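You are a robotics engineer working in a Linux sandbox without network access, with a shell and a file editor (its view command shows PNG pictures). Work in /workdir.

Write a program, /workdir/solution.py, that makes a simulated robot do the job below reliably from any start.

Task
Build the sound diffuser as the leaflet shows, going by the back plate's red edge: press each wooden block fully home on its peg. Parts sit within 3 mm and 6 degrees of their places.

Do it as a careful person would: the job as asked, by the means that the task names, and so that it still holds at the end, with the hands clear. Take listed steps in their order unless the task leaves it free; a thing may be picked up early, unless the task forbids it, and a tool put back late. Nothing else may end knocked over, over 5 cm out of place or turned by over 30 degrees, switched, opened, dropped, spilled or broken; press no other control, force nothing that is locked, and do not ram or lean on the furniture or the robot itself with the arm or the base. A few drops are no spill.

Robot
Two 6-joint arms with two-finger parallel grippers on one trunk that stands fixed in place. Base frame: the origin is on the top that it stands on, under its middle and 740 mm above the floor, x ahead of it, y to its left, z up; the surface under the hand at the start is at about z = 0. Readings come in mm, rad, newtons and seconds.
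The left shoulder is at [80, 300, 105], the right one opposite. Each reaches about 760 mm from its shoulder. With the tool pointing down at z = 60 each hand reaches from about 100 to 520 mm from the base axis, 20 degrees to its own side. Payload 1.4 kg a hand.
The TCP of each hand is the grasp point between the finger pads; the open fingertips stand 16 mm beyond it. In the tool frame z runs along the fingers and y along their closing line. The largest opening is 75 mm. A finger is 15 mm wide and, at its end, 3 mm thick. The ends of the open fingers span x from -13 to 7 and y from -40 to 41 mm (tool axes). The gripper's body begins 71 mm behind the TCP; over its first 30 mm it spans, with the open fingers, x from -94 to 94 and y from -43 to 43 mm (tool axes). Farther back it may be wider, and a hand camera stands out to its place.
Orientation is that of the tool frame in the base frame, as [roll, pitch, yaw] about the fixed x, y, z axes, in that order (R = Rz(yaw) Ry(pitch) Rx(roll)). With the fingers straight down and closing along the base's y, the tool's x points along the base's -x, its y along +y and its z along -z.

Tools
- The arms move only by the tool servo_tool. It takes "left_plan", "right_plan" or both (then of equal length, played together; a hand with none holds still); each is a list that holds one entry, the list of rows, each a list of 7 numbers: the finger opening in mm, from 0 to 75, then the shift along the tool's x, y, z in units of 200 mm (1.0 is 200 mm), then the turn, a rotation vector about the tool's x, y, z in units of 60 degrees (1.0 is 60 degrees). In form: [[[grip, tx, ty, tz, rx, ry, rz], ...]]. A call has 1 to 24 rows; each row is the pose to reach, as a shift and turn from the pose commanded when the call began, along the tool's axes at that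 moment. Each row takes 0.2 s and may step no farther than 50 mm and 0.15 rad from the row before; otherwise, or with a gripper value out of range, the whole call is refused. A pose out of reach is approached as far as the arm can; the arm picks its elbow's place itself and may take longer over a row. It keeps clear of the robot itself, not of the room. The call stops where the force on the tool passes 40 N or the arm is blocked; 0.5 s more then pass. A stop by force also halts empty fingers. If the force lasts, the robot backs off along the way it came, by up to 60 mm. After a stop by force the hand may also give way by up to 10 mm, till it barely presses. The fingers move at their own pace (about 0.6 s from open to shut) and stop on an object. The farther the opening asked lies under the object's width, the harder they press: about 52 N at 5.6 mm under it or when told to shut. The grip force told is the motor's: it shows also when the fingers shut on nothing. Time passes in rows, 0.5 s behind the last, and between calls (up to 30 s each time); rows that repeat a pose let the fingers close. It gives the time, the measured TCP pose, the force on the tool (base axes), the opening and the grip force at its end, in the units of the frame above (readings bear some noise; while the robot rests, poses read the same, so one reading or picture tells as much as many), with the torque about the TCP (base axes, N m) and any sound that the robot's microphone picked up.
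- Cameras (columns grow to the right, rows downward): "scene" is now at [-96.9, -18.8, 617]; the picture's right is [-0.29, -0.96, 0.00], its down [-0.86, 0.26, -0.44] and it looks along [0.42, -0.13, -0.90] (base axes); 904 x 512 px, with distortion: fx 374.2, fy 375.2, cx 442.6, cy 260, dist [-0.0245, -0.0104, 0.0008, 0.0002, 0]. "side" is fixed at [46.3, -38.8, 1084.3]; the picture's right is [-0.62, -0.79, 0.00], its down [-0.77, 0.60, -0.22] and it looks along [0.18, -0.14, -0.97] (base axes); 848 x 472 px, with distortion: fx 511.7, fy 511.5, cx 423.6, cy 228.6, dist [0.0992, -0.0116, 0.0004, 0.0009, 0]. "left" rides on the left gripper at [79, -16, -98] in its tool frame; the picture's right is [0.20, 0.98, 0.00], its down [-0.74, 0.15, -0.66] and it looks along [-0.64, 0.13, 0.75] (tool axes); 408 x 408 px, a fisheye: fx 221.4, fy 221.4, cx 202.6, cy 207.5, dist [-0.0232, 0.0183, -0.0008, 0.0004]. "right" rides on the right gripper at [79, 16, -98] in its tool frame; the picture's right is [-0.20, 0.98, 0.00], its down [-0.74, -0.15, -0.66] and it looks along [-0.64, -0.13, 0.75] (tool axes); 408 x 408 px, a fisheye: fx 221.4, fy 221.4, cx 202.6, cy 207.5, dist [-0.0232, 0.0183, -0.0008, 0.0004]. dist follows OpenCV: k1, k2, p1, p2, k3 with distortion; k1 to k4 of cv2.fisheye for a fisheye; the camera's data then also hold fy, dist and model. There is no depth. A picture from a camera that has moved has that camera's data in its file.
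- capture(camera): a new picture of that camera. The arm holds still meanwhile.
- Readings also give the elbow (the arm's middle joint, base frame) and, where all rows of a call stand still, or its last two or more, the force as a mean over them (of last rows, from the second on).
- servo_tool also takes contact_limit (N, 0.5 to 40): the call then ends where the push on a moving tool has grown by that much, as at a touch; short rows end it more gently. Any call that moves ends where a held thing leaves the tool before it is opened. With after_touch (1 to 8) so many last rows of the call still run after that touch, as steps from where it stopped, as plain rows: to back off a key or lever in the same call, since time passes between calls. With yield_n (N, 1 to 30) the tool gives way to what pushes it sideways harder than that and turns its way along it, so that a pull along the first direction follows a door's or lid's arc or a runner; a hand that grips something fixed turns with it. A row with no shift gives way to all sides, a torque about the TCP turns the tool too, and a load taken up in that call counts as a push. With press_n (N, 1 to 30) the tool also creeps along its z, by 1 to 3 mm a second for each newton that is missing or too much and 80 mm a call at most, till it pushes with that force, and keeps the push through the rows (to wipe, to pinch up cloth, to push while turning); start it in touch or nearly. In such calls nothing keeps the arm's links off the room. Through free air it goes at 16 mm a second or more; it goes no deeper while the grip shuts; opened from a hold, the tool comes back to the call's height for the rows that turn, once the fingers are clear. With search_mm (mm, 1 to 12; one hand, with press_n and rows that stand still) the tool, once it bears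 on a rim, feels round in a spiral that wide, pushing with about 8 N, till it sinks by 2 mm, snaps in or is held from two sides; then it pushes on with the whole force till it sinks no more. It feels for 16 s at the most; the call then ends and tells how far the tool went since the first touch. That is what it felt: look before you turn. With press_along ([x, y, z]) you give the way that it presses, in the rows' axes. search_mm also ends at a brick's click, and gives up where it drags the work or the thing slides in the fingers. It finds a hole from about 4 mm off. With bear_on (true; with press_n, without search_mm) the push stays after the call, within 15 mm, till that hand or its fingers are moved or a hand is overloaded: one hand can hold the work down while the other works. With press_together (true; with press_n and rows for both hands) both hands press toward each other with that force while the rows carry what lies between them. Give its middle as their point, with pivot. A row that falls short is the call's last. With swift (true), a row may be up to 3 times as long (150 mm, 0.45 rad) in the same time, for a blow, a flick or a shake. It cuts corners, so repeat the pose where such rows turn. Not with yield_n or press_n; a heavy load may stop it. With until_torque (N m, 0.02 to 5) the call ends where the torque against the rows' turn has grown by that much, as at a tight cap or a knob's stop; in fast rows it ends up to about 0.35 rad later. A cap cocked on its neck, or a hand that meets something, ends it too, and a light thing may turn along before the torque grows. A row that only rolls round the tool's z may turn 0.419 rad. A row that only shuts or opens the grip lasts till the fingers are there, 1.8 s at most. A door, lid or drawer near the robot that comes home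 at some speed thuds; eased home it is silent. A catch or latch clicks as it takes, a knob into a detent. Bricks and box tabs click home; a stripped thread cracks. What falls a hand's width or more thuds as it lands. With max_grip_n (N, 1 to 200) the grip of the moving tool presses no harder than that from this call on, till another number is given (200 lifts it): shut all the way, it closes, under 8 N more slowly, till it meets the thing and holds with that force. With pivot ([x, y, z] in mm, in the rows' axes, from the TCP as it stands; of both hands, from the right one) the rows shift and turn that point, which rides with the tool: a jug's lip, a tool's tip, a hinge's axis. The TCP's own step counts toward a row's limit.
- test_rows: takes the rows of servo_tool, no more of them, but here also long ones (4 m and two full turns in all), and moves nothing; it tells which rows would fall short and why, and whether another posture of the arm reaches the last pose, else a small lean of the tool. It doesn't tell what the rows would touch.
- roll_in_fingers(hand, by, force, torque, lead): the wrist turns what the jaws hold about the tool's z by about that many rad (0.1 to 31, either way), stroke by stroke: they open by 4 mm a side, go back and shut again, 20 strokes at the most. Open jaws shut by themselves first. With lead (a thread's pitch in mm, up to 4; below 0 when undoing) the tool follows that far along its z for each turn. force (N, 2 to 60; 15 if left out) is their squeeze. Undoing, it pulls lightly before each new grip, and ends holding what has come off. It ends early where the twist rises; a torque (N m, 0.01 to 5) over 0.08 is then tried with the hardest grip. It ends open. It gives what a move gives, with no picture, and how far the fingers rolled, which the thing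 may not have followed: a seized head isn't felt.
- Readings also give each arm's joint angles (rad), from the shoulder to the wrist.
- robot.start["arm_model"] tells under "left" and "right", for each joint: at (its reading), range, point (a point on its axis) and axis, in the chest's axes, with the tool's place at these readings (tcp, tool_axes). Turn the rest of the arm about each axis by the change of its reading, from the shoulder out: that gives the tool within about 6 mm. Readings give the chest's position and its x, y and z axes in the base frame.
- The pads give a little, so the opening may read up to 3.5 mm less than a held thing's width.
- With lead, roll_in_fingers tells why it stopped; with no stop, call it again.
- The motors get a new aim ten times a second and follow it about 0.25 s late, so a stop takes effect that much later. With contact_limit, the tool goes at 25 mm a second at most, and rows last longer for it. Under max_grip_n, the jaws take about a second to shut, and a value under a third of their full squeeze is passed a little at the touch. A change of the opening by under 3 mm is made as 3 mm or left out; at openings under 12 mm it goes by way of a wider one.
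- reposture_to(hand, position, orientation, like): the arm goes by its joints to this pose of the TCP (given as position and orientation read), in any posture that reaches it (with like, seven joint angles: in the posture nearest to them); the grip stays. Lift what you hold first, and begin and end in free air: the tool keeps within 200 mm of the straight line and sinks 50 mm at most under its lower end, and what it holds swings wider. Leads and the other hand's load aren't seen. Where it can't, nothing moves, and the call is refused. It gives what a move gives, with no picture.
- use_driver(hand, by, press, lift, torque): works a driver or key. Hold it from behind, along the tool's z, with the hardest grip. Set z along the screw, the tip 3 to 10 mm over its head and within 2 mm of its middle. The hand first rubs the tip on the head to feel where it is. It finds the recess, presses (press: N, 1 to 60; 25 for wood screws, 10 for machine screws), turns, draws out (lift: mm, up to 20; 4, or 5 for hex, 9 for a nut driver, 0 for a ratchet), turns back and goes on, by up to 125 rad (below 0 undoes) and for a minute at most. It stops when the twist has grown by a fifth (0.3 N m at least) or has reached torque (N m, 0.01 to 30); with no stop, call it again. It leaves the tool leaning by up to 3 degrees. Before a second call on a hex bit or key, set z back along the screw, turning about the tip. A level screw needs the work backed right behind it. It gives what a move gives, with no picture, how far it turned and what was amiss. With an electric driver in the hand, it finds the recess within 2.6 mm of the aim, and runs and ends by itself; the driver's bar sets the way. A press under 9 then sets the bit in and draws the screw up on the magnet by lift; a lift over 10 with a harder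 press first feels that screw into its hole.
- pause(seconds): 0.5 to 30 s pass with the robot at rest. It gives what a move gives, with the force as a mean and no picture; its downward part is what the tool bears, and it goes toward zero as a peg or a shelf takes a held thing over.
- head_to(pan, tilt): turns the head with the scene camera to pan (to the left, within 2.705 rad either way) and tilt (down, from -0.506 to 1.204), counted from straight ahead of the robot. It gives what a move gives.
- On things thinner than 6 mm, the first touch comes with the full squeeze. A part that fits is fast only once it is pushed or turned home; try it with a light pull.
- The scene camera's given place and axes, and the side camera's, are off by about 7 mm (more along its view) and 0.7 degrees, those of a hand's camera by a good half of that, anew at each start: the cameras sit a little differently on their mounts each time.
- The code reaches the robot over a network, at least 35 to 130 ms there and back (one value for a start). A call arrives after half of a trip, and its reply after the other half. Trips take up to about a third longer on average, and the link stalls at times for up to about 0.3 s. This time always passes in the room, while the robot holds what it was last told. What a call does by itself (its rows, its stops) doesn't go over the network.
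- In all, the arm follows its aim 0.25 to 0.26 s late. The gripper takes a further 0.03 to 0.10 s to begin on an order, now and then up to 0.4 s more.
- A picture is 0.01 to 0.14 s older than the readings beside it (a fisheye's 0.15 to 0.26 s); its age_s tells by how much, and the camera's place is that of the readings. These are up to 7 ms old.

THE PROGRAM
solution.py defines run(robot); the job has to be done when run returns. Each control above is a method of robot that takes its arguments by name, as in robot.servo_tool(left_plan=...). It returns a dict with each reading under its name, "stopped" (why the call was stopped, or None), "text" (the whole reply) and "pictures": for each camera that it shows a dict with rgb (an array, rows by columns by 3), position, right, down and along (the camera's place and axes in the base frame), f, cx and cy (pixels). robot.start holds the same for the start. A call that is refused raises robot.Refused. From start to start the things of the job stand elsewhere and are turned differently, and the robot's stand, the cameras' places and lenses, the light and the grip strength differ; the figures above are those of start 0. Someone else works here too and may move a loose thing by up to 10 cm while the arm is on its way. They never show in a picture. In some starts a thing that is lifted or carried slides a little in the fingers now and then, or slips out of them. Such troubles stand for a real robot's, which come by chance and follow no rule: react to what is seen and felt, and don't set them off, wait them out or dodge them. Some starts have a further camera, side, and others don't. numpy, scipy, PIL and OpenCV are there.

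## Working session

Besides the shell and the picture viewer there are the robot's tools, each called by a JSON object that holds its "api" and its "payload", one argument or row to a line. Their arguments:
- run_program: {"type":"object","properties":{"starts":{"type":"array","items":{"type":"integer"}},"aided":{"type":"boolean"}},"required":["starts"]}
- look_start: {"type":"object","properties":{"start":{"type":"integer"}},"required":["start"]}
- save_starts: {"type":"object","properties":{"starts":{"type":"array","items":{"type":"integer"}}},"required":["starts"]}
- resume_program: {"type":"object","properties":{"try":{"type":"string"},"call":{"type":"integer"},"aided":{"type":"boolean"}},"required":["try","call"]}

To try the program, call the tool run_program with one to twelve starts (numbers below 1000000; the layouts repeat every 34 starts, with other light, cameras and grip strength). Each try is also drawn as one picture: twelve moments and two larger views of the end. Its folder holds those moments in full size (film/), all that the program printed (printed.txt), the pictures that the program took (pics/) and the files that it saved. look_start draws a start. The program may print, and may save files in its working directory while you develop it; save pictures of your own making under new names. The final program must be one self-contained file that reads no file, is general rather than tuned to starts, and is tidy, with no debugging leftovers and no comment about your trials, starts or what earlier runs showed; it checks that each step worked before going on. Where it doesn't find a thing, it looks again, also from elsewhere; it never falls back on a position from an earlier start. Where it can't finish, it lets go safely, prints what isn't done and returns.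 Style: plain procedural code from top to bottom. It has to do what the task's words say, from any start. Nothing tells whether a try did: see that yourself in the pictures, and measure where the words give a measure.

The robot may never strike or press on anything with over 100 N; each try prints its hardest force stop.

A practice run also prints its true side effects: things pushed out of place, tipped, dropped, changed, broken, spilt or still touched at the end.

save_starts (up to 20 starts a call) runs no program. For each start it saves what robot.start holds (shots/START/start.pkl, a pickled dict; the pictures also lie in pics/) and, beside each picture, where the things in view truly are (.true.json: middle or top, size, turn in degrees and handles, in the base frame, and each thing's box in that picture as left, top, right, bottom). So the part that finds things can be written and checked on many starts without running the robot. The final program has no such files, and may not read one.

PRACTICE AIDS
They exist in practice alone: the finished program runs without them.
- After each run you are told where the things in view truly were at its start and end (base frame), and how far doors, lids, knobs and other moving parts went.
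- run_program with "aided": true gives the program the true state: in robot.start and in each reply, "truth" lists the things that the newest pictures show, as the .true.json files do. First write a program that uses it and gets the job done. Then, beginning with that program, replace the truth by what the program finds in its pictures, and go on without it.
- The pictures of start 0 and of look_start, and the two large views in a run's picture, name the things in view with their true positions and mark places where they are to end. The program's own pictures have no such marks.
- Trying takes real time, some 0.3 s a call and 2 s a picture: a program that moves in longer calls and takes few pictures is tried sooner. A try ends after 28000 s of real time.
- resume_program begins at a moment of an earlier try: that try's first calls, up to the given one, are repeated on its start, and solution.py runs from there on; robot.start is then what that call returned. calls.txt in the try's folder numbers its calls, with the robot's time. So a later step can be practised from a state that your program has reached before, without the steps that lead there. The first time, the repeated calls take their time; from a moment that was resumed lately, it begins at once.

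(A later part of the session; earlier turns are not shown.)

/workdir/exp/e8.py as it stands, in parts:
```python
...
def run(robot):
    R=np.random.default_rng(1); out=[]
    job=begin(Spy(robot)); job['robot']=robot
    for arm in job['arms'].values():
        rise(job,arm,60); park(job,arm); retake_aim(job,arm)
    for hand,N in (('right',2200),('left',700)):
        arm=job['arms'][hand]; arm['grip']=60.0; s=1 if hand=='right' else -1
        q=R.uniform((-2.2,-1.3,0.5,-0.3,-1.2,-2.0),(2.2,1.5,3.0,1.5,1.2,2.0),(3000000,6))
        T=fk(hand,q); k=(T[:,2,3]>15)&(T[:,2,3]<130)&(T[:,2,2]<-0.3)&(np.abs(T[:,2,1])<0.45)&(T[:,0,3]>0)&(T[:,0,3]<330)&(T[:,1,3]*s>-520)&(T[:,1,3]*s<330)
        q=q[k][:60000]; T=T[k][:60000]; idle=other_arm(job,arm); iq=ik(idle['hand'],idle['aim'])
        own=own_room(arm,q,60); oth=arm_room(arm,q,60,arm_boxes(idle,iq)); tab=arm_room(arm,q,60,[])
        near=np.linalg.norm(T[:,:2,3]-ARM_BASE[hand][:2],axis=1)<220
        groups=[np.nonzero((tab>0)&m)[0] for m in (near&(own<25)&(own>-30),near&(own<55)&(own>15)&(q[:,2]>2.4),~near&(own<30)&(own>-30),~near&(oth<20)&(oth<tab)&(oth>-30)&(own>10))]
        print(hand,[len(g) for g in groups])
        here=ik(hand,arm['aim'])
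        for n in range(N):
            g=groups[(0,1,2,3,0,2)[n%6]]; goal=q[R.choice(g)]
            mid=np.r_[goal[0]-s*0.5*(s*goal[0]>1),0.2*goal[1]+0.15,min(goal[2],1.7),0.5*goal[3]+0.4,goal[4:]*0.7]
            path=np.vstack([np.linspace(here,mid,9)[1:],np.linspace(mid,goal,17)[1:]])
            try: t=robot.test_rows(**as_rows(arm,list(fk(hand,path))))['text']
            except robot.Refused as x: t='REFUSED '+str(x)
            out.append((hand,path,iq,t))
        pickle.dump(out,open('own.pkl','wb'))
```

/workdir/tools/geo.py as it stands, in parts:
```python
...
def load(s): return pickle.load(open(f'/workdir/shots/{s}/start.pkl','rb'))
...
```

```bash
cd /workdir && cat src/70_work.py
```

```text
# ---------------------------------------------------------------- taking blocks and putting them down

def hover_height(job, arm, tool, least):
    """How far above a pose the hand is clear of the things around it."""
    heights = np.arange(least, least + 121, 10.0)
    joints = joints_for(arm, np.array([shift(h * EZ) @ tool for h in heights]))
    width = arm["grip"] if arm["held"] is None else SIDE
    worth = (np.minimum(arm_room(arm, joints, width, obstacles(job), arm["held"]), 40)
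             + 2 * np.minimum(own_room(arm, joints, width, arm["held"]) - 8, 0) - 0.12 * heights)
    return heights[np.where(reach_room(arm, joints) > 0.06, worth, -1e3 - heights).argmax()]


def avoid(job, arm, tool, refused=False):
    """Keep later plans off a pose that went badly, or that the robot won't take. Returns False."""
    job["avoid"].append((arm["hand"], joints_for(arm, tool), 0.15, 1.0))
    if refused:
        job["avoid"].append((arm["hand"], joints_for(arm, tool), 0.05, np.inf))
    return False


def within_reach(job, arm, tool):
    """Ask the robot whether the arm can take a pose at all."""
    joints = joints_for(arm, tool)
    aim = in_range(arm, joints - joint_errors(arm, joints, np.zeros(6), arm["errors"]))
    return "no clear posture" not in test_aims(job, arm, [aim]) or avoid(job, arm, tool, True)


def come_over(job, arm, tool, least):
    """Travel to a place above a pose, and make sure that the arm can go down from there."""
    if not travel(job, arm, shift(hover_height(job, arm, tool, least) * EZ) @ tool):
        return avoid(job, arm, tool)
    retake_aim(job, arm)
    path = joints_for(arm, np.array(between(true_tool(arm), tool, 15, 0.2)))
    return "fall short" not in test_aims(job, arm, aims_along(arm, path)) or avoid(job, arm, tool, True)


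def go_up(job, arm):
    step_out(job, arm)
    return rise(job, arm, hover_height(job, arm, true_tool(arm), 40))


def has_room(job, arm, tool, width, left_out=None):
    return np.isfinite(tool_costs(job, arm, tool[None], width, obstacles(job, left_out), 20, -2.0))[0]


def holds(arm):
    return abs(arm["width"] - SIDE) < 3.5


def as_held(arm, target):
    """The tool's pose that brings the held block to a target."""
    return target @ inv(arm["held"]["pose"])


def learn_mount(arm):
    """Correct the camera's mount by the held block, which the pads have centred."""
    miss, slopes = -arm["held"]["pose"][1:2, 3], np.zeros((1, len(ERROR_SIGMA)))
    slopes[0, 18:24] = np.r_[EY, np.cross(arm["held"]["pose"][:3, 3] - true_mount(arm)[:3, 3], EY)]
    prior = slopes @ arm["cov"] @ slopes.T + 1.2 ** 2
    if miss[0] ** 2 < 9 * prior[0, 0]:
        learn_errors(arm, slopes, miss, prior, np.zeros((1, 1)))


def grasp_pose(move, height=0):
    """Where the tool takes the block of a move, or a height above that in the plane of the pads."""
    tool = nudge(move["block"]["pose"], move["skew"]) @ move["grasp"]
    return shift(height * (EZ - tool[2, 1] * tool[:3, 1])) @ tool


def pick_up(job, arm, move):
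    """Try to take a block. Returns False after a setback; the hand also stays empty where a new plan is needed."""
    block, planned = move["block"], grasp_pose(move)
    arm["grip"] = PICK_WIDTH
    if not (within_reach(job, arm, planned) and within_reach(job, arm, move["target"] @ move["grasp"])
            and come_over(job, arm, planned, 40)):
        return True
    for height in (28, 0):
        view = look(job, arm)
        if view is None or not blocks_in_place(job, view, planned, block):
            job["doubted"] = [view] if view else []
            return view is None and avoid(job, arm, planned)
        change = offset(grasp_pose(move), planned)
        if (np.linalg.norm(change[:3]) > 12 or np.linalg.norm(change[3:]) > 12 * DEG
                or not has_room(job, arm, grasp_pose(move), PICK_WIDTH, block)):
            return go_up(job, arm)
        if not glide(job, arm, grasp_pose(move, height), 10):
            return avoid(job, arm, planned)
    tool = grasp_pose(move)
    for _ in range(2):
        if distance(true_tool(arm), tool) > 2.8:
            glide(job, arm, tool)
    if distance(true_tool(arm), tool) < 6:
        set_grip(job, arm, 0)
    if not holds(arm):
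        return avoid(job, arm, planned)
    held = inv(move["grasp"])
    held[[0, 2], 3] = (inv(true_tool(arm)) @ block["pose"])[[0, 2], 3]
    arm["held"] = dict(block, pose=held, cov=None)
    job["blocks"] = [b for b in job["blocks"] if b is not block]
    if not go_up(job, arm) or not holds(arm):
        return False
    hand_view(job, arm)
    if arm["held"]["support"] > 0.6:
        learn_mount(arm)
    return arm["held"]["support"] > 0.4


def put_down(job, arm, target):
    """Set the held block down on the board."""
    if not has_room(job, arm, as_held(arm, target), PICK_WIDTH) or not come_over(job, arm, as_held(arm, target), 30):
        return False
    for height, stride in ((10, 12), (-1, 4)):
        view = look(job, arm)
        if view:
            blocks_in_place(job, view, target)
        if not holds(arm) or not has_room(job, arm, as_held(arm, target), PICK_WIDTH):
            return avoid(job, arm, as_held(arm, target))
        if not glide(job, arm, shift(height * EZ) @ as_held(arm, target), stride):
            return False
    for _ in range(2):
        if (true_tool(arm) - as_held(arm, target))[2, 3] > 1.5:
            glide(job, arm, shift(-2 * EZ) @ as_held(arm, target))
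    if (true_tool(arm) - as_held(arm, target))[2, 3] > 7 or not holds(arm):
        return avoid(job, arm, as_held(arm, target))
    pose = target.copy()
    pose[:2, 3] = (true_tool(arm) @ arm["held"]["pose"])[:2, 3]
    job["blocks"].append(dict(arm["held"], pose=pose, cov=spread((3, 3, 0.5), (0.5, 0.5, 4))))
    arm["held"] = None
    set_grip(job, arm, PICK_WIDTH)
    return go_up(job, arm)


def let_go(job, arm):
    """Free a hand after a setback; a block that it still holds is put down where there is room."""
    for _ in range(4):
        if arm["held"] is not None and holds(arm):
            go_up(job, arm)
            hand_view(job, arm)
            target = plan_put_down(job, arm)
            if target is not None:
                put_down(job, arm, target)
    if arm["held"] is not None and holds(arm):
        drop = corners(dict(arm["held"], pose=true_tool(arm) @ arm["held"]["pose"]))[:, 2].min() - BOARD_TOP
        glide(job, arm, shift(-drop * EZ) @ true_tool(arm), 5)
    arm["held"] = None
    set_grip(job, arm, PICK_WIDTH)
    go_up(job, arm)


# ---------------------------------------------------------------- pressing blocks home

JOINT_STIFFNESS = np.array([80.0, 80.0, 80.0, 10.0, 10.0, 10.0]) * 1000
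# With a block in the hand the push stays under the robot's stop, whose backing off would lift the plate.
HELD_FORCES, TAMP_FORCES = (30, 35), (30, 37, 52)


def foot_of(arm):
    return arm["held"]["pose"] @ shift(-arm["held"]["half"][2] * EZ)


def foot_miss(arm, seat):
    """The step from where the held block's foot is to where it is to go."""
    return offset(seat @ shift(-arm["held"]["half"][2] * EZ), true_tool(arm) @ foot_of(arm))


def line_up(job, arm, goal, tolerance):
    """Bring the held block to a pose, and steer it till the camera sees it there."""
    if not glide(job, arm, as_held(arm, goal), 8):
        return False
    for _ in range(6):
        if not holds(arm) or look(job, arm, False) is None or arm["held"]["support"] < 0.4:
            return False
        miss = foot_miss(arm, goal)
        tilt = np.linalg.norm(miss[3:5])
        if miss[2] < -7.5:
            return False
        if np.linalg.norm(miss[:2]) < tolerance and abs(miss[5]) < 1.4 * tolerance * DEG and tilt < 2 * DEG:
            return True
        joints = true_joints(arm)
        weights = np.array([1, 1, 0.1, 30, 30, 60])
        reluctance = np.diag([40, 400, 400, 25, 25, 8] if tilt < 1.7 * DEG and miss[2] < 3 else np.zeros(6))
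        slopes = np.vstack([weights[:, None] * jacobian(arm["hand"], joints, foot_of(arm)), reluctance])
        if not follow(job, arm, [joints + np.linalg.lstsq(slopes, np.r_[weights * miss, np.zeros(6)], rcond=None)[0]], 2):
            return False
    return np.linalg.norm(foot_miss(arm, goal)[:2]) < 2 * tolerance


def rims(job, cell):
    """The heights over a seat that its block has to pass, each with a shift away from what stands that high."""
    shifts = {}
    for r, c in job["done"]:
        away = PEG_XY[cell] - PEG_XY[r, c]
        if np.abs(away).max() < 1.5 * PITCH:
            height = LENGTH[DESIGN[r][c]]
            shifts[height] = shifts.get(height, 0) + away / PITCH * (0.3 if away.all() else 1)
    return [(height, job["plate"][:3, :2] @ np.clip(1.5 * shifts[height], -1.5, 1.5))
            for height in sorted(shifts, reverse=True)]


def wiggle(job, arm, place):
    """Bear lightly on the peg and circle with a sideways push, so that the socket's mouth slips over it."""
    joints, turn = ik(arm["hand"], arm["read"]), np.arange(20) * 45 * DEG
    circle = 2.5 * np.c_[np.cos(turn), np.sin(turn)] + np.clip(0.7 * foot_miss(arm, place)[:2], -1.5, 1.5)
    forces = np.c_[np.interp(np.arange(20), (0, 6, 15, 18), (0.3, 1, 1, 0))[:, None] * circle, np.full(20, -5)]
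    lead = arm["way"] * np.where(arm["way"] > 0, *arm["friction"]) * (1, 1, 1, 0, 0, 0)
    slopes = jacobian(arm["hand"], joints, foot_of(arm))[:3]
    return play(job, arm, in_range(arm, joints + lead + forces @ slopes / JOINT_STIFFNESS))


def lower_past(job, arm, place, rim, tolerance):
    """Lower the held block past an edge that stands so high over a place. Tells whether it went by."""
    snaps = job["snaps"]
    for _ in range(5):
        if not holds(arm) or not has_room(job, arm, as_held(arm, place), RELEASE_WIDTH):
            return False
        if (line_up(job, arm, shift((rim + 5) * EZ) @ place, tolerance)
                and glide(job, arm, as_held(arm, shift((rim - 10) * EZ) @ place), 2.5)):
            for _ in range(2):
                if rim == PEG_HEIGHT and 5 < -foot_miss(arm, place)[2] < rim + 0.3:
                    wiggle(job, arm, place)
            if -foot_miss(arm, place)[2] < rim - 4 or job["snaps"] > snaps:
                return True
            place = shift(np.r_[np.clip(0.4 * foot_miss(arm, place)[:2], -0.8, 0.8), 0]) @ place
        rise(job, arm, 10)
    return False


def press_with(job, arm, point, force):
    """Move the motors' aims so that a point of the tool bears straight down with a force."""
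    per_newton = jacobian(arm["hand"], ik(arm["hand"], arm["read"]), point)[2] / JOINT_STIFFNESS
    more = (force - arm["force"][2]) * np.array([0.3, 0.65, 1, 1, 1])
    aims = in_range(arm, ik(arm["hand"], arm["aim"]) - more[:, None] * per_newton)
    return (more[-1] < 0 or "fall short" not in test_aims(job, arm, aims)) and play(job, arm, aims)


def bear_down(job, arm, point, forces, snaps):
    """Press harder and harder till more than so many snaps have been heard; then ease off."""
    for force in forces:
        if not press_with(job, arm, point, force) or job["snaps"] > snaps:
            break
    if not arm["aim_lost"]:
        press_with(job, arm, point, 5)
    return job["snaps"] > snaps


def seat_error(job, view, cell):
    """How many mm a block is from its seat in a view; 0 where the view can't tell."""
    seat = seat_pose(job, cell)
    block = make_block(DESIGN[cell[0]][cell[1]], seat, spread((3, 3, 5), 3))
    rest = dict(job, done=[c for c in job["done"] if c != cell])
    fit([dict(view, cov=None)], [block], built_boxes(rest) + job["blocks"], (5, 3, 1.5))
    if block["shown"] < 8:
        return 0
    return distance(block["pose"], seat) if block["support"] > 0.35 else np.inf


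def tamp(job, arm, cell):
    """Press a block that is on its peg home with the shut fingertips. Tells whether it snapped."""
    snaps, tip = job["snaps"], shift((3, 0, 16))
    top = seat_pose(job, cell)[:3, 3] + LENGTH[DESIGN[cell[0]][cell[1]]] / 2 * EZ
    tools = np.array([frame(tool_axes(heading * DEG, lean * DEG), top) @ inv(tip)
                      for heading in range(0, 360, 15) for lean in (10, 25)])
    set_grip(job, arm, 0)
    for _ in range(3):
        costs = tool_costs(job, arm, shift(8 * EZ) @ tools, 0, obstacles(job), 30)
        tool = tools[costs.argmin()]
        if (np.isfinite(costs.min()) and come_over(job, arm, tool, 35) and look(job, arm)
                and glide(job, arm, shift(14 * EZ) @ tool) and look(job, arm) and glide(job, arm, tool, 3)):
            bear_down(job, arm, tip, TAMP_FORCES, snaps)
            go_up(job, arm)
        if job["snaps"] > snaps:
            break
        avoid(job, arm, tool)
    set_grip(job, arm, PICK_WIDTH)
    return job["snaps"] > snaps


def press_home(job, arm, cell, seat):
    """Lower the held block between its neighbours onto its peg, press it home and let go."""
    snaps = job["snaps"]
    if not (has_room(job, arm, as_held(arm, seat), RELEASE_WIDTH)
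            and come_over(job, arm, as_held(arm, seat), entry_height(job, cell) + 17)):
        return False
    look(job, arm, False)
    if not (all(lower_past(job, arm, shift(away) @ seat, rim, 1.8) for rim, away in rims(job, cell))
            and lower_past(job, arm, seat, PEG_HEIGHT, 1.2)):
        return avoid(job, arm, as_held(arm, seat))
    snapped = bear_down(job, arm, foot_of(arm), HELD_FORCES, snaps)
    arm["held"] = None
    job["done"].append(cell)
    set_grip(job, arm, RELEASE_WIDTH)
    retake_aim(job, arm)
    glide(job, arm, shift(hover_height(job, arm, true_tool(arm), 40) * EZ) @ true_tool(arm), 12)
    if snapped:
        return True
    view = look(job, arm)
    if view and seat_error(job, view, cell) > 8:
        job["done"].remove(cell)
        return False
    if not tamp(job, arm, cell):
        job["unsure"].append(cell)
    return True


# ---------------------------------------------------------------- the job

def carry_out(job, move):
    """Make one move. Tells whether the blocks are still where they are thought to be."""
    arm, block = job["arms"][move["hand"]], move["block"]
    if block["socket"] < 1 and block["pose"][2, 2] < 0.7 and block["inspected"] < 2:
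        inspect_ends(job, block)
        return True
    went_well = park(job, other_arm(job, arm)) and pick_up(job, arm, move)
    if went_well and arm["held"] is not None:
        if move["cell"]:
            went_well = press_home(job, arm, move["cell"], move["target"])
        else:
            went_well = put_down(job, arm, move["target"])
    if not went_well:
        let_go(job, arm)
    return went_well


def fill_cell(job, cell):
    """Make moves till a cell has its block, finding the blocks anew after each setback."""
    setbacks = 0
    for _ in range(60):
        move = plan_move(job, cell)
        job["doubted"] = []
        if move["cost"] == np.inf:
            job["avoid"] = []
        if move["cost"] == np.inf or not carry_out(job, move):
            setbacks += 1
            survey(job, job["doubted"])
        if cell in job["done"] or setbacks > 8:
            break
    return cell in job["done"]


def run(robot):
    job = begin(robot)
    if job is None:
        print("Not done: the back plate wasn't found.")
        return
    try:
        survey(job, [])
        for cell in [(r, c) for kind in STEPS for r, c in CELLS if DESIGN[r][c] == kind]:
            if not fill_cell(job, cell):
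                break
    except robot.Refused as refusal:
        print("The robot refused a call:", refusal)
    for arm in job["arms"].values():
        if arm["held"] is not None or arm["grip"] < SIDE:
            let_go(job, arm)
        park(job, arm)
    if len(job["done"]) < len(CELLS):
        print("Not done: no block in (row, column)", [cell for cell in CELLS if cell not in job["done"]])
    if job["unsure"]:
        print("Pressed, but not heard to snap home: (row, column)", job["unsure"])
```

```bash
cd /workdir && sed -i "s/job=begin(Spy(robot)); job\['robot'\]=robot/job=begin(Spy(robot))/" exp/e8.py && tools/build.sh spy e8 && cat src/45_find.py src/50_look.py
```

```text
1978 solution.py
# ---------------------------------------------------------------- finding loose blocks

FLOOR_ORIGIN, FLOOR_STEP, FLOOR_SHAPE = np.array([-100.0, -800.0]), 4.0, (200, 340)


def lattice(count):
    """Points on the surface of a cube."""
    steps = np.linspace(-1, 1, count)
    points = np.array([(x, y, z) for x in steps for y in steps for z in steps])
    return points[np.abs(points).max(1) == 1]


def floor_heights(boxes):
    """A map of how high things stand."""
    places = FLOOR_ORIGIN + FLOOR_STEP * np.indices(FLOOR_SHAPE).reshape(2, -1).T
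    heights = np.zeros(len(places))
    for box in boxes:
        near = np.abs(places - box["pose"][:2, 3]).max(1) < np.linalg.norm(box["half"])
        entry = ray_entry(box["pose"][:3, 3] * (1, 1, 0) + 1e5 * EZ, np.c_[places[near], np.zeros(near.sum())], [box])
        heights[near] = np.maximum(heights[near], 1e5 * (1 - entry[:, 0]) - 0.2)
    return heights.reshape(FLOOR_SHAPE)


def set_down(kind, places, turns, floor):
    """Middles of blocks that are lowered onto the floor at the places, turned as given."""
    half = np.array([SIDE, SIDE, LENGTH[kind]]) / 2
    points = (lattice(4) * half) @ turns.transpose(0, 2, 1)
    below = nearest(floor, ((places[:, None] + 0.85 * points[..., :2] - FLOOR_ORIGIN) / FLOOR_STEP)[..., ::-1])
    return np.c_[places, (below - points[..., 2]).max(1)]


def block_colours(job, view):
    """The blocks' colours in a view, less the wide patches of them that bright light makes of the table."""
    colours = view["material"][..., :len(STEPS)].copy()
    table = paint(np.ones_like(view["usable"]), view, corners(board_box(job["plate"])), 0, 0).astype(np.float32)
    size = (int(view["focal"][0] * 50 / view["pose"][2, 3]),) * 2
    around = cv2.blur(colours * table[..., None], size) / (cv2.blur(table, size)[..., None] + 0.05)
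    colours[..., 0] *= 1 - table * np.clip(2 * cv2.blur(around[..., 0], size) - 0.5, 0, 0.8)
    return colours


def colour_gains(view, boxes):
    """For each pixel and kind, how far it speaks for a block that isn't among the boxes."""
    covered = np.zeros((len(STEPS),) + view["usable"].shape, np.uint8)
    for box in boxes:
        if box["kind"] in STEPS:
            paint(covered[STEPS.index(box["kind"])], view, corners(box), 1, 1)
    colours, taken = view["colours"], covered.any(0)[..., None]
    fresh = colours * (1 - covered.transpose(1, 2, 0)) * np.where(taken, 0.5, 1)
    gains = 1.3 * fresh - 0.3 * fresh.sum(-1, keepdims=True) - (1 - colours.sum(-1, keepdims=True)) * ~taken
    return (gains * view["usable"][..., None]).astype(np.float32)


def colour_scores(views, kind, middles, turns, inset, floor):
    """How well blocks of a kind would fit the colours, less a little for standing high."""
    half = np.array([SIDE, SIDE, LENGTH[kind]]) / 2
    points = middles[:, None] + (lattice(3) * (half - inset)) @ turns.transpose(0, 2, 1)
    score = sum(nearest(v["gains"], project(v, points), STEPS.index(kind)).mean(1) for v in views)
    flat = half[np.abs(turns[:, 2]).argmax(1)] + nearest(floor, ((middles[:, :2] - FLOOR_ORIGIN) / FLOOR_STEP)[..., ::-1])
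    return score - 0.02 * np.clip(middles[:, 2] - flat, -3, 40)


def rough_poses(job, views, kind, floor, count):
    """The poses, all different, in which a block of a kind fits the colours best."""
    x, y = np.meshgrid(np.arange(-270, 260, 6.0), np.arange(-400, 520, 6.0))
    places = apply(job["plate"], np.c_[x.ravel(), y.ravel(), 0 * x.ravel()])[:, :2]
    ground = nearest(floor, ((places - FLOOR_ORIGIN) / FLOOR_STEP)[..., ::-1])
    middles, turns = [], []
    for height, tip, yaws in ((LENGTH[kind] / 2, 0, range(0, 90, 15)), (SIDE / 2, 90, range(0, 180, 15))):
        points = np.c_[places, ground + height][:, None] + 10 * lattice(2)
        hint = sum(nearest(v["gains"], project(v, points), STEPS.index(kind)).mean(1) for v in views)
        likely = places[[i for i in np.argsort(-hint)[:250] if hint[i] > 0.25]]
        for yaw in yaws:
            turns.append(np.tile(rot(yaw * DEG * EZ) @ rot(tip * DEG * EY), (len(likely), 1, 1)))
            middles.append(set_down(kind, likely, turns[-1], floor))
    middles, turns, poses = np.concatenate(middles), np.concatenate(turns), []
    scores = colour_scores(views, kind, middles, turns, 4, floor)
    while len(poses) < count and len(scores) and scores.max() > 0.15:
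        middle, turn = middles[scores.argmax()], turns[scores.argmax()]
        scores[(np.linalg.norm(middles - middle, axis=1) < 20) & (np.abs(turns[:, :, 2] @ turn[:, 2]) > 0.75)] = 0
        for reach in (4.0, 2.5, 1.5):
            steps = np.vstack([np.zeros(5), reach * job["random"].standard_normal((120, 5))])
            steps[60:, 2:4] = 0
            tries = Rotation.from_rotvec(steps[:, 2:] * (3, 3, 2) * DEG).as_matrix() @ turn
            spots = set_down(kind, middle[:2] + steps[:, :2], tries, floor)
            best = colour_scores(views, kind, spots, tries, 2, floor).argmax()
            middle, turn = spots[best], tries[best]
        poses.append(frame(turn, middle))
    return poses


def level_block(block, floor):
    """Set a block that lies nearly flat on the floor quite flat, and sure to stay so."""
    axes, middle = block["pose"][:3, :3], block["pose"][:3, 3]
    axis = np.abs(axes[2]).argmax()
    lean = np.cross(axes[:, axis] * np.sign(axes[2, axis]), EZ)
    level = rot(lean) @ axes
    rest = set_down(block["kind"], middle[None, :2], level[None], floor)[0]
    under = nearest(floor, ((middle[:2] - FLOOR_ORIGIN) / FLOOR_STEP)[::-1])
    if np.linalg.norm(lean) < 0.09 and abs(rest[2] - middle[2]) < 4 and rest[2] - under < block["half"][axis] + 1:
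        block["pose"], block["cov"] = frame(level, rest), spread((3, 3, 0.5), (0.5, 0.5, 4))


def rate_block(views, block, known, floor):
    """Fit a block to the views, and rate it by the colour that it explains and the edges that are found."""
    for reaches in ((4, 2.5), (2, 1.5)):
        block["cov"] = spread((3, 3, 2), (4, 4, 4))
        level_block(block, floor)
        fit(views, [block], known, reaches)
    area = 0
    for view in views:
        inside = paint(np.zeros_like(view["usable"]), view, corners(block), 1, 0) > 0
        scale = np.linalg.norm(block["pose"][:3, 3] - view["pose"][:3, 3]) / view["focal"][0]
        area += view["gains"][inside, STEPS.index(block["kind"])].sum() * scale ** 2
    overlap = -min(box_distance(apply(block["pose"], lattice(5) * block["half"]), box).min() for box in known)
    return area / (SIDE * (SIDE + 0.6 * LENGTH[block["kind"]])) * block["support"] * (overlap < 7)


def search_views(job, views):
    """Copies of the views that are fixed in place and ready for seeking blocks."""
    views = [dict(view, cov=None, usable=view["usable"].copy(), colours=block_colours(job, view)) for view in views]
    for view in views:
        blot(view, corners(dict(job["leaflet"], half=job["leaflet"]["half"] * (0.01, 1, 0.6))), 0)
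    return views


def rated_blocks(job, views, kind, known, floor, guesses):
    """Rated blocks of a kind beside the known boxes: first in the guessed poses, then as the colours suggest."""
    for view in views:
        view["gains"] = colour_gains(view, known)
    blocks = [make_block(kind, pose) for pose in guesses + rough_poses(job, views, kind, floor, 5)]
    for block in blocks:
        block.update(rating=rate_block(views, block, known, floor), socket=0, inspected=0)
    return blocks


def find_blocks(job, views):
    """The loose blocks that the views show."""
    views, known = search_views(job, views), built_boxes(job) + fittings(job["plate"])
    floor = floor_heights(known + [board_box(job["plate"])])
    missing = [DESIGN[r][c] for r, c in CELLS if (r, c) not in job["done"]]
    blocks = []
    for least in (0.6, 0.15):
        for kind in ("teal", "orange", "brown", "beige"):
            while kind in missing:
                tries = [b for b in rated_blocks(job, views, kind, known + blocks, floor, []) if b["rating"] > least]
                if not tries:
                    break
                blocks.append(max(tries, key=lambda b: b["rating"]))
                missing.remove(kind)
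                floor = np.maximum(floor, floor_heights(blocks[-1:]))
    return blocks


def find_again(job, view, block):
    """Seek a block afresh in a close view, and move it where it fits clearly better. Tells whether it is seen."""
    known = built_boxes(job) + fittings(job["plate"]) + [b for b in job["blocks"] if b is not block]
    floor = floor_heights(known + [board_box(job["plate"])])
    old, *tries = rated_blocks(job, search_views(job, [view]), block["kind"], known, floor, [block["pose"]])
    if old["support"] > block["support"] + 0.15:
        block.update(pose=old["pose"], support=old["support"])
    in_place = block["support"] > 0.5 or block["shown"] < 6
    best = max([old] + [b for b in tries if distance(b["pose"], block["pose"]) < (25 if in_place else 160)],
               key=lambda b: b["rating"])
    alike = distance(best["pose"], block["pose"]) < 3 and abs(best["pose"][:3, 2] @ block["pose"][:3, 2]) > 0.99
    if not alike and best["rating"] > max(0.4, 1.15 * old["rating"] * in_place):
        block.update(best)
        note_socket(view, block, known)
        return True
    return in_place
# ---------------------------------------------------------------- looking

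FINGER_HULL = np.array([(6, 0, 16), (-8, 0, 16), (6, 3, 16), (6, 24, -58), (6, 24, -75), (6, 0, -75),
                        (-56, 0, -70), (-56, 24, -70)], float)
BODY_HULL = corners(span_box("robot", np.eye(4), (-60, -60, -150), (8, 60, -66)))
FLIP = frame(rot(np.pi * EX), (0, 0, 0))


def mean_support(boxes):
    return sum(b["support"] * b["shown"] for b in boxes) / (sum(b["shown"] for b in boxes) + 10)


def blot_fingers(view, width):
    for side in (1, -1):
        blot(view, (FINGER_HULL + (0, width / 2, 0)) * (1, side, 1), 5)


def scene_view(job):
    """A picture from the head, placed by the back plate; None if that isn't in it."""
    view = make_view(job["robot"].capture(camera="scene")["pictures"]["scene"])
    for arm in job["arms"].values():
        for box in arm_boxes(arm, true_joints(arm)):
            blot(view, corners(box), 2)
    if job["plate"] is None:
        job["plate"] = find_plate(view)
    if job["plate"] is None:
        return None
    built = built_boxes(job)
    white = board_colour(view, job["plate"], built)
    if white is None:
        return None
    read_colours(view, white)
    view["cov"] = spread(9, 0.9)
    aim_view(view, built, [], 5, 500)
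    view["cov"] = fit([view], built, [], (4, 2.5, 1.5))[0]
    return view


def hand_view(job, arm):
    """A picture from a hand, in the tool's frame. A held block is measured in it."""
    view = make_view(job["robot"].capture(camera=arm["hand"])["pictures"][arm["hand"]])
    arm["read"] = view["pose"] @ inv(arm["mount"])
    view["pose"] = true_mount(arm)
    blot(view, BODY_HULL, 5)
    if arm["white"] is not None:
        read_colours(view, arm["white"])
    if arm["held"] is not None:
        to_tool = inv(true_tool(arm))
        near = [dict(box, pose=to_tool @ box["pose"], half=box["half"] + 4 * EZ) for box in built_boxes(job)
                if box["half"][2] > 10 and distance(box["pose"], true_tool(arm)) < 170]
        measure_held(arm, view, near)
        blot(view, corners(arm["held"]), 3)
    blot_fingers(view, arm["width"])
    return view


def squared(pose):
    """The pose in the tool's frame that a block takes between the pads: centred and flat."""
    axis = np.abs(pose[1, :3]).argmax()
    turn = np.cross(pose[:3, axis] * np.sign(pose[1, axis]), EY)
    return nudge(pose, np.r_[-pose[1, 3] * EY, turn])


def refit_held(arm, view, others, pose, cov, reaches):
    block = dict(arm["held"], pose=pose, cov=cov)
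    block["cov"] = fit([view], [block], others, reaches)[0] + spread(0.05, 0.03)
    return block


def measure_held(arm, view, others):
    """Fit the held block to a picture from its hand: close to its last fit, unless it has clearly slid or turned."""
    start, tries = squared(arm["held"]["pose"]), []
    for x, z, turn in [(0, 0, 0)] + [(x, z, t) for t in (0, 12, -12) for x, z in ((0, 7), (7, 0), (-7, 0), (0, -7))]:
        pose = nudge(start, np.array([x, 0, z, 0, turn * DEG, 0]))
        tries.append(refit_held(arm, view, others, pose, spread((4, 2.5, 4), (0.5, 5, 0.5)), (6, 4, 2.5, 1.5)))
        if tries[0]["support"] > 0.65:
            break
    best = max(tries, key=lambda b: b["support"] * b["shown"] ** 0.5 * (1.1 if b is tries[0] else 1))
    if arm["held"]["cov"] is not None:
        steady = refit_held(arm, view, others, arm["held"]["pose"], arm["held"]["cov"], (2.5, 1.5))
        best = steady if steady["support"] > best["support"] - 0.1 else best
    if best["support"] > 0.4:
        arm["held"] = best
        note_socket(view, best, others)
    else:
        arm["held"]["support"] = best["support"]


def look(job, arm, loose=True):
    """Correct the arm's errors, and the places of the loose blocks, by a picture from its hand.

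    Returns the view, or None if the picture doesn't match what should be there.
    """
    view = hand_view(job, arm)
    guess, slopes = camera_guess(arm)
    prior = slopes @ arm["cov"] @ slopes.T + spread(0.3, 0.08)
    view["pose"], idle = guess, other_arm(job, arm)
    for box in arm_boxes(idle, true_joints(idle)):
        blot(view, corners(box), 2)
    own = arm_boxes(arm, true_joints(arm))
    others = own[:1] + own[4:7] + ([] if loose else job["blocks"])
    if arm["white"] is None:
        white = board_colour(view, job["plate"], built_boxes(job) + job["blocks"])
        read_colours(view, view["rgb"].mean((0, 1)) if white is None else white)
    for doubt, reach, count in ((1, 4, 150), (2, 7, 1200), (8, 7, 1200))[arm["white"] is None:]:
        built, blocks = built_boxes(job), [dict(b) for b in job["blocks"] if loose]
        view.update(pose=guess, cov=doubt * prior + spread(1, 0.2))
        aim_view(view, built + blocks, others, reach, count)
        view.update(guess=guess, cov=doubt * prior)
        posterior, *block_covs = fit([view], built + blocks, others, (5, 3, 2, 1.5))
        if mean_support(built + blocks) > 0.45:
            break
    else:
        return None
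    arm["cov"] *= doubt
    learn_errors(arm, slopes, offset(view["pose"], guess), doubt * prior, posterior)
    view["cov"] = posterior
    if arm["white"] is None:
        arm["white"] = board_colour(view, job["plate"], built + blocks)
    for box in own[:1] + own[4:7]:
        blot(view, corners(box), 2)
    for block, seen, cov in zip(job["blocks"], blocks, block_covs):
        block["shown"], block["support"] = seen["shown"], seen["support"]
        if seen["support"] > 0.4:
            block["pose"], block["cov"] = seen["pose"], cov + spread((1, 1, 0.2), (0.2, 0.2, 1))
            note_socket(view, block, built + [b for b in job["blocks"] if b is not block])
    return view


def end_faces(block):
    """Middles and normals of a block's socket end and top."""
    normals = np.array([-1, 1])[:, None] * block["pose"][:3, 2]
    return block["pose"][:3, 3] + normals * block["half"][2], normals


def note_socket(view, block, others):
    """Add what a picture tells about which end has the dark socket; the block's z is turned to suit.

    An end is cut into three by three patches, so that a shadow across it cancels out.
    """
    x, y = np.meshgrid(*[(-14, -13, -12, -4, 0, 4, 12, 13, 14)] * 2)
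    square = np.c_[x.ravel(), y.ravel(), 0 * x.ravel()] @ block["pose"][:3, :3].T
    for sign, middle, normal in zip((1, -1), *end_faces(block)):
        way = view["pose"][:3, 3] - middle
        size = (way @ normal) / (way @ way) * view["focal"][0] * SIDE
        if size < 7:
            continue
        light = np.log(interpolate(view["rgb"], project(view, middle + square)).mean(1) + 4)
        light = np.where(in_sight(view, middle + square, others), light, np.nan).reshape(3, 3, 3, 3).mean((1, 3))
        darker = light[::2, 1:2] + light[1:2, ::2] - light[::2, ::2] - light[1, 1]
        if np.isfinite(darker).any():
            block["socket"] += sign * np.clip((np.nanmedian(darker) - 0.17) / 0.12, -0.8, 1.5) * min((size - 5) / 12, 1.5)
    if block["socket"] < 0:
        block["pose"], block["socket"] = block["pose"] @ FLIP, -block["socket"]


def blocks_in_place(job, view, tool, wanted=None):
    """Tells whether a view shows the wanted block and those near a pose, if need be in new places."""
    doubtful = [b for b in job["blocks"]
                if b is wanted or (distance(b["pose"], tool) < 170 and b["shown"] > 10 and b["support"] < 0.35)]
    return all([find_again(job, view, block) for block in doubtful])


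def sight_quality(view, points, normals):
    way = view["pose"][:3, 3] - points
    far = np.linalg.norm(way, axis=-1)
    return np.clip((way * normals).sum(-1) / far - 0.15, 0, 0.6) * np.minimum(view["focal"][0] / far, 1.2) ** 2


def find_lookout(job, arm, points, normals, weights):
    """A free tool pose from which the hand's camera sees the points well, and its worth."""
    joints = job["random"].uniform((-1.8, -1.1, 0.7, -0.3, -1.1, -1.9), (1.8, 1.2, 2.7, 1.4, 1.1, 1.9), (20000, 6))
    tools = fk(arm["hand"], joints)
    able = (np.abs(tools[:, 2, 3] - 160) < 90) & (tools[:, 2, 2] < -0.4) & (reach_room(arm, joints) > 0.12)
    able &= (np.abs(tools[:, 0, 3] - 270) < 230) & (np.abs(tools[:, 1, 3] - job["plate"][1, 3]) < 450)
    joints, tools = joints[able], base_shift(arm) @ tools[able]
    idle = other_arm(job, arm)
    room = arm_room(arm, joints, arm["grip"], obstacles(job) + arm_boxes(idle, idle["parked"]))
    free = (room > (45 if arm["white"] is None else 30)) & (own_room(arm, joints, arm["grip"]) > 20)
    joints, tools = joints[free], tools[free]
    lens = dict(make_view(job["robot"].start["pictures"][arm["hand"]]), pose=true_mount(arm))
    blot(lens, BODY_HULL, 15)
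    blot_fingers(lens, arm["grip"])
    lens["usable"] = cv2.erode(lens["usable"], np.ones((25, 25)))
    known = built_boxes(job) + job["blocks"]
    marks = np.array([box["pose"][:3, 3] + box["half"][2] * EZ for box in known])
    local = (np.vstack([points, marks]) - tools[:, None, :3, 3]) @ tools[:, :3, :3]
    framed = nearest(lens["usable"], project(lens, local))
    worth = np.array([weights * sight_quality(dict(lens, pose=tool @ lens["pose"]), points, normals) for tool in tools])
    worth = worth * framed[:, :len(points)] * np.minimum(framed[:, len(points):].sum(1, keepdims=True) / 8, 1) ** 2
    best = (0, None)
    for i in np.argsort(-worth.sum(1))[:40]:
        own = arm_boxes(arm, joints[i])
        clear = ray_entry((tools[i] @ lens["pose"])[:3, 3], points + 2 * normals, known + own[:1] + own[4:7]).min(1) > 1
        best = max(best, (worth[i] @ clear, tools[i]), key=lambda pair: pair[0])
    return best


def search_points(job):
    """Places where a loose block may be, weighted by how likely that is."""
    x, y = np.meshgrid(np.arange(-225, 200, 35.0), np.arange(-385, 460, 35.0))
    on_board = (np.abs(x) < 180) & (np.abs(y) < 360) & (np.abs(y) > 120)
    return apply(job["plate"], np.c_[x.ravel(), y.ravel(), np.full(x.size, 35)]), np.where(on_board, 1, 0.2).ravel()


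def next_lookout(job, arm, views):
    """Look from a hand at what the views so far have shown least. Returns the views with the new one."""
    points, weights = search_points(job)
    normals = np.tile(EZ, (len(points), 1))
    seen = sum(sight_quality(v, points, normals) * in_sight(v, points, built_boxes(job) + job["blocks"]) for v in views)
    tool = find_lookout(job, arm, points, normals, weights / (0.15 + seen) ** 2)[1]
    view = look(job, arm) if tool is not None and park(job, other_arm(job, arm)) and travel(job, arm, tool) else None
    return views + [view] if view else views
```

{"api": "run_program", "payload": {
  "starts": [0],
  "aided": true
}}

```text
start 0: the program ran to its end; ended at 144 s after 2906 calls; force stops 0; side effects: none; picture: runs/017_start0/film.png
truly, at the start (base frame, mm): orange diffuser block middle [363.0, -438.0, 37.0], turned -61.0 degrees; brown diffuser block middle [269.0, 8.0, 62.0], turned -87.0 degrees; beige diffuser block middle [269.0, -329.0, 25.0], turned -88.0 degrees; teal diffuser block middle [192.0, -1.0, 33.0], turned -88.0 degrees; teal diffuser block middle [258.0, 75.0, 33.0], turned -94.0 degrees; beige diffuser block middle [171.0, -331.0, 25.0], turned -20.0 degrees; brown diffuser block middle [270.0, -407.0, 62.0], turned -94.0 degrees; orange diffuser block middle [175.0, 73.0, 37.0], turned -107.0 degrees; brown diffuser block middle [290.0, -474.0, 33.0], turned 62.0 degrees; orange diffuser block middle [193.0, -487.0, 37.0], turned -89.0 degrees; beige diffuser block middle [428.0, 27.0, 25.0], turned 36.0 degrees; beige diffuser block middle [398.0, -329.0, 25.0], turned 166.0 degrees; teal diffuser block middle [385.0, 120.0, 33.0], turned -123.0 degrees; brown diffuser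 block middle [195.0, 169.0, 62.0], turned -88.0 degrees; teal diffuser block middle [193.0, -409.0, 50.0], turned -91.0 degrees; orange t-shirt middle [306.0, -685.0, 36.0], its own corners (two of the hem, then the upper outer ends) [[310.0, -764.0, 5.0], [302.0, -692.0, 5.0], [404.0, -636.0, 5.0], [229.0, -740.0, 5.0]], the middle of its top edge [329.0, -601.0, 9.0], 20% lying open
truly, at the end (base frame, mm): orange diffuser block middle [363.0, -438.0, 37.0], turned -61.0 degrees; brown diffuser block middle [269.0, 8.0, 62.0], turned -87.0 degrees; beige diffuser block middle [269.0, -329.0, 25.0], turned -88.0 degrees; teal diffuser block middle [192.0, -1.0, 33.0], turned -88.0 degrees; teal diffuser block middle [258.0, 75.0, 33.0], turned -94.0 degrees; beige diffuser block middle [171.0, -331.0, 25.0], turned -20.0 degrees; brown diffuser block middle [270.0, -407.0, 62.0], turned -94.0 degrees; orange diffuser block middle [175.0, 73.0, 37.0], turned -107.0 degrees; brown diffuser block middle [290.0, -474.0, 33.0], turned 62.0 degrees; orange diffuser block middle [193.0, -487.0, 37.0], turned -89.0 degrees; beige diffuser block middle [428.0, 27.0, 25.0], turned 36.0 degrees; beige diffuser block middle [398.0, -329.0, 25.0], turned 166.0 degrees; teal diffuser block middle [385.0, 120.0, 33.0], turned -123.0 degrees; brown diffuser block middle [195.0, 169.0, 62.0], turned -88.0 degrees; teal diffuser block middle [193.0, -409.0, 50.0], turned -91.0 degrees; orange t-shirt middle [306.0, -685.0, 36.0], its own corners (two of the hem, then the upper outer ends) [[310.0, -764.0, 5.0], [302.0, -692.0, 5.0], [404.0, -636.0, 5.0], [229.0, -740.0, 5.0]], the middle of its top edge [329.0, -601.0, 9.0], 20% lying open
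right [13985, 4670, 3244, 453]
left [14067, 4641, 3221, 450]
```

```bash
cd /workdir && cat tools/own.py | head -50; python3 - <<'P'
import pickle,re,collections
o=pickle.load(open('runs/017_start0/own.pkl','rb'))
print(len(o))
c=collections.Counter(re.sub(r'[-\d.]+','#',t) for _,_,_,t in o)
for k,v in c.most_common(30): print(v,k[:400])
for i in (0,1,2,3,4,5): print(o[i][3])
P
```

```text
import sys; sys.path.insert(0,'tools')
from dev import *
import re
np.set_printoptions(precision=0)
def parts(h,q,width):
    balls=hand_balls(h,width); hand,limbs,shoulder,elbow=arm_points(h,q,balls); foot=ARM_BASE[h]
    wrist=arm_chain(h,q)[1][3]
    girth=np.minimum(balls[:,3],10)+np.maximum(balls[:,3]-22,0)
    d=[((segment_distance(hand,a,b)-girth)-g).min(1) for a,b,g in ((shoulder,elbow,52),(foot,foot+SHOULDER_UP*EZ,67),(0*EZ,100*EZ,55),(100*EZ,POLE_TOP,45))]
    d+=[segment_distance(limbs,100*EZ,POLE_TOP).min(1)-85, segment_distance(limbs[:,-1:],shoulder,elbow)[:,0],segment_distance(limbs[:,-1:],foot,foot+SHOULDER_UP*EZ)[:,0]]
    return np.array(d).T
def collect(runs):
  out=[]
  for run in runs:
    L=getlog(run)
    for i,e in enumerate(L):
        if e['call'] not in('servo_tool','test_rows') or e['job'] is None: continue
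        h='right' if 'right_plan' in e['kw'] else 'left'; arm=e['job']['arms'][h]
        if arm.get('aim_lost'): continue
        rows=np.array(e['kw'][h+'_plan'][0]); A=np.array([arm['aim']]+[arm['aim']@frame(rot(r[4:]*60*DEG),r[1:4]*200) for r in rows])
        m=re.search(r"row (\d+): the arm would meet the robot's body; short by ([\d.]+) mm",e['text'])
        if 'within_reach' in e['stack']:
            out.append((run,i,h,'no' if 'no clear posture' in e['text'] else 'ok',ik(h,A[-1]),rows[0,0],e['text']))
        elif m and 'bear_down' not in e['stack']:
            k=int(m.group(1)); step=offset(A[k],A[k-1]); back=float(m.group(2))/np.linalg.norm(step[:3])
            out.append((run,i,h,'edge',ik(h,nudge(A[k],-step*min(back,1))),rows[0,0],'back %.2f'%back))
        elif 'out of reach' not in e['text'] and 'fall short' not in e['text']:
            out+=[(run,i,h,'ok',q,rows[0,0],'') for q in ik(h,A[1:])]
  return out
if __name__=='__main__':
    D=collect(sys.argv[1:]); pickle.dump(D,open('/tmp/own.pkl','wb'))
    P=[parts(d[2],d[4][None],d[5])[0] for d in D]
    ok=np.array([p for p,d in zip(P,D) if d[3]=='ok']); print('upper foot trunk pole limbpole motor-upper motor-foot; ok min',ok.min(0),len(ok))
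    for c in (5,6): print(np.sort(ok[:,c])[:20])
    n=0
    for p,d in zip(P,D):
        if d[3]!='ok':
            n+=d[0]=='015_start2'
            if d[0]=='015_start2' and n>22: continue
            print(d[0],d[1],d[2][0],d[3],p,'q',d[4]/DEG,d[6][-62:] if 'does with' in d[6] else d[6][:9] if d[3]=='edge' else '')
2900
1234 every row is in reach
217 right hand would fall short: row # (row #: joint # at its end (# is at the shoulder); short by # mm and # rad; another posture of the arm reaches the last pose)
144 right hand would fall short: row # (row #: the arm would meet the robot's body; short by # mm and # rad; no clear posture reaches the last pose from here; it does with the tool turned by [#, #, #] rad about the base axes)
110 right hand would fall short: row #, # (row #: the arm would meet the robot's body; short by # mm and # rad; no clear posture reaches the last pose from here; it does with the tool turned by [#, #, #] rad about the base axes)
51 right hand would fall short: row #, #, # (row #: the arm would meet the robot's body; short by # mm and # rad; no clear posture reaches the last pose from here; it does with the tool turned by [#, #, #] rad about the base axes)
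47 left hand would fall short: row # (row #: the arm would meet the robot's body; short by # mm and # rad; no clear posture reaches the last pose from here; it does with the tool turned by [#, #, #] rad about the base axes)
45 left hand would fall short: row #, # (row #: the arm would meet the robot's body; short by # mm and # rad; no clear posture reaches the last pose from here; it does with the tool turned by [#, #, #] rad about the base axes)
43 right hand would fall short: row # (row #: the arm can't take that pose from this posture; short by # mm and # rad; another posture of the arm reaches the last pose)
39 right hand would fall short: row #, # (row #: joint # at its end (# is at the shoulder); short by # mm and # rad; no clear posture reaches the last pose from here; it does with the tool turned by [#, #, #] rad about the base axes)
36 right hand would fall short: row #, # (row #: the arm would meet the robot's body; short by # mm and # rad; no clear posture reaches the last pose from here)
36 right hand would fall short: row #, #, #, #, #, #, #, #, #, #, #, #, #, #, #, #, # (row #: joint # at its end (# is at the shoulder); short by # mm and # rad; another posture of the arm reaches the last pose)
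34 right hand would fall short: row #, #, # (row #: the arm would meet the robot's body; short by # mm and # rad; no clear posture reaches the last pose from here)
29 right hand would fall short: row # (row #: the arm would meet the other arm; short by # mm and # rad; no clear posture reaches the last pose from here; it does with the tool turned by [#, #, #] rad about the base axes)
28 right hand would fall short: row #, #, # (row #: the arm would meet the other arm; short by # mm and # rad; no clear posture reaches the last pose from here)
25 right hand would fall short: row #, #, #, #, #, #, #, #, #, #, #, #, #, #, #, #, #, # (row #: joint # at its end (# is at the shoulder); short by # mm and # rad; another posture of the arm reaches the last pose)
25 right hand would fall short: row #, #, #, # (row #: the arm would meet the robot's body; short by # mm and # rad; no clear posture reaches the last pose from here)
25 left hand would fall short: row #, #, # (row #: the arm would meet the robot's body; short by # mm and # rad; no clear posture reaches the last pose from here; it does with the tool turned by [#, #, #] rad about the base axes)
23 right hand would fall short: row # (row #: the arm would meet the robot's body; short by # mm and # rad; no clear posture reaches the last pose from here)
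21 right hand would fall short: row #, # (row #: the arm can't take that pose from this posture; short by # mm and # rad; no clear posture reaches the last pose from here; it does with the tool turned by [#, #, #] rad about the base axes)
20 right hand would fall short: row #, #, # (row #: joint # at its end (# is at the shoulder); short by # mm and # rad; no clear posture reaches the last pose from here; it does with the tool turned by [#, #, #] rad about the base axes)
19 right hand would fall short: row #, # (row #: the arm would meet the other arm; short by # mm and # rad; no clear posture reaches the last pose from here; it does with the tool turned by [#, #, #] rad about the base axes)
19 left hand would fall short: row #, #, # (row #: the arm would meet the robot's body; short by # mm and # rad; no clear posture reaches the last pose from here)
17 right hand would fall short: row #, #, #, # (row #: the arm would meet the robot's body; short by # mm and # rad; no clear posture reaches the last pose from here; it does with the tool turned by [#, #, #] rad about the base axes)
16 right hand would fall short: row # (row #: joint #, # at its end (# is at the shoulder); short by # mm and # rad; another posture of the arm reaches the last pose)
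16 left hand would fall short: row #, # (row #: the arm would meet the robot's body; short by # mm and # rad; no clear posture reaches the last pose from here)
15 right hand would fall short: row # (row #: the arm would meet the robot's body; short by # mm and # rad; another posture of the arm reaches the last pose)
15 right hand would fall short: row #, # (row #: the arm would meet the other arm; short by # mm and # rad; no clear posture reaches the last pose from here)
14 left hand would fall short: row #, #, #, # (row #: the arm would meet the robot's body; short by # mm and # rad; no clear posture reaches the last pose from here)
13 right hand would fall short: row #, # (row #: joint # at its end (# is at the shoulder); short by # mm and # rad; no clear posture reaches the last pose from here)
12 right hand would fall short: row #, #, #, #, #, #, #, #, #, #, #, #, #, #, #, #, # (row #: joint # at its end (# is at the shoulder); short by # mm and # rad; no clear posture reaches the last pose from here; it does with the tool turned by [#, #, #] rad about the base axes)
right hand would fall short: row 24 (row 24: the arm would meet the robot's body; short by 18.0 mm and 0.035 rad; no clear posture reaches the last pose from here; it does with the tool turned by [0.279, 0.401, 0.192] rad about the base axes)
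every row is in reach
every row is in reach
every row is in reach
right hand would fall short: row 12, 24 (row 12: joint 4 at its end (1 is at the shoulder); short by 11.0 mm and 4.398 rad; no clear posture reaches the last pose from here; it does with the tool turned by [-0.244, 0.017, -0.105] rad about the base axes)
right hand would fall short: row 14 (row 14: joint 4 at its end (1 is at the shoulder); short by 7.0 mm and 5.288 rad; another posture of the arm reaches the last pose)
```

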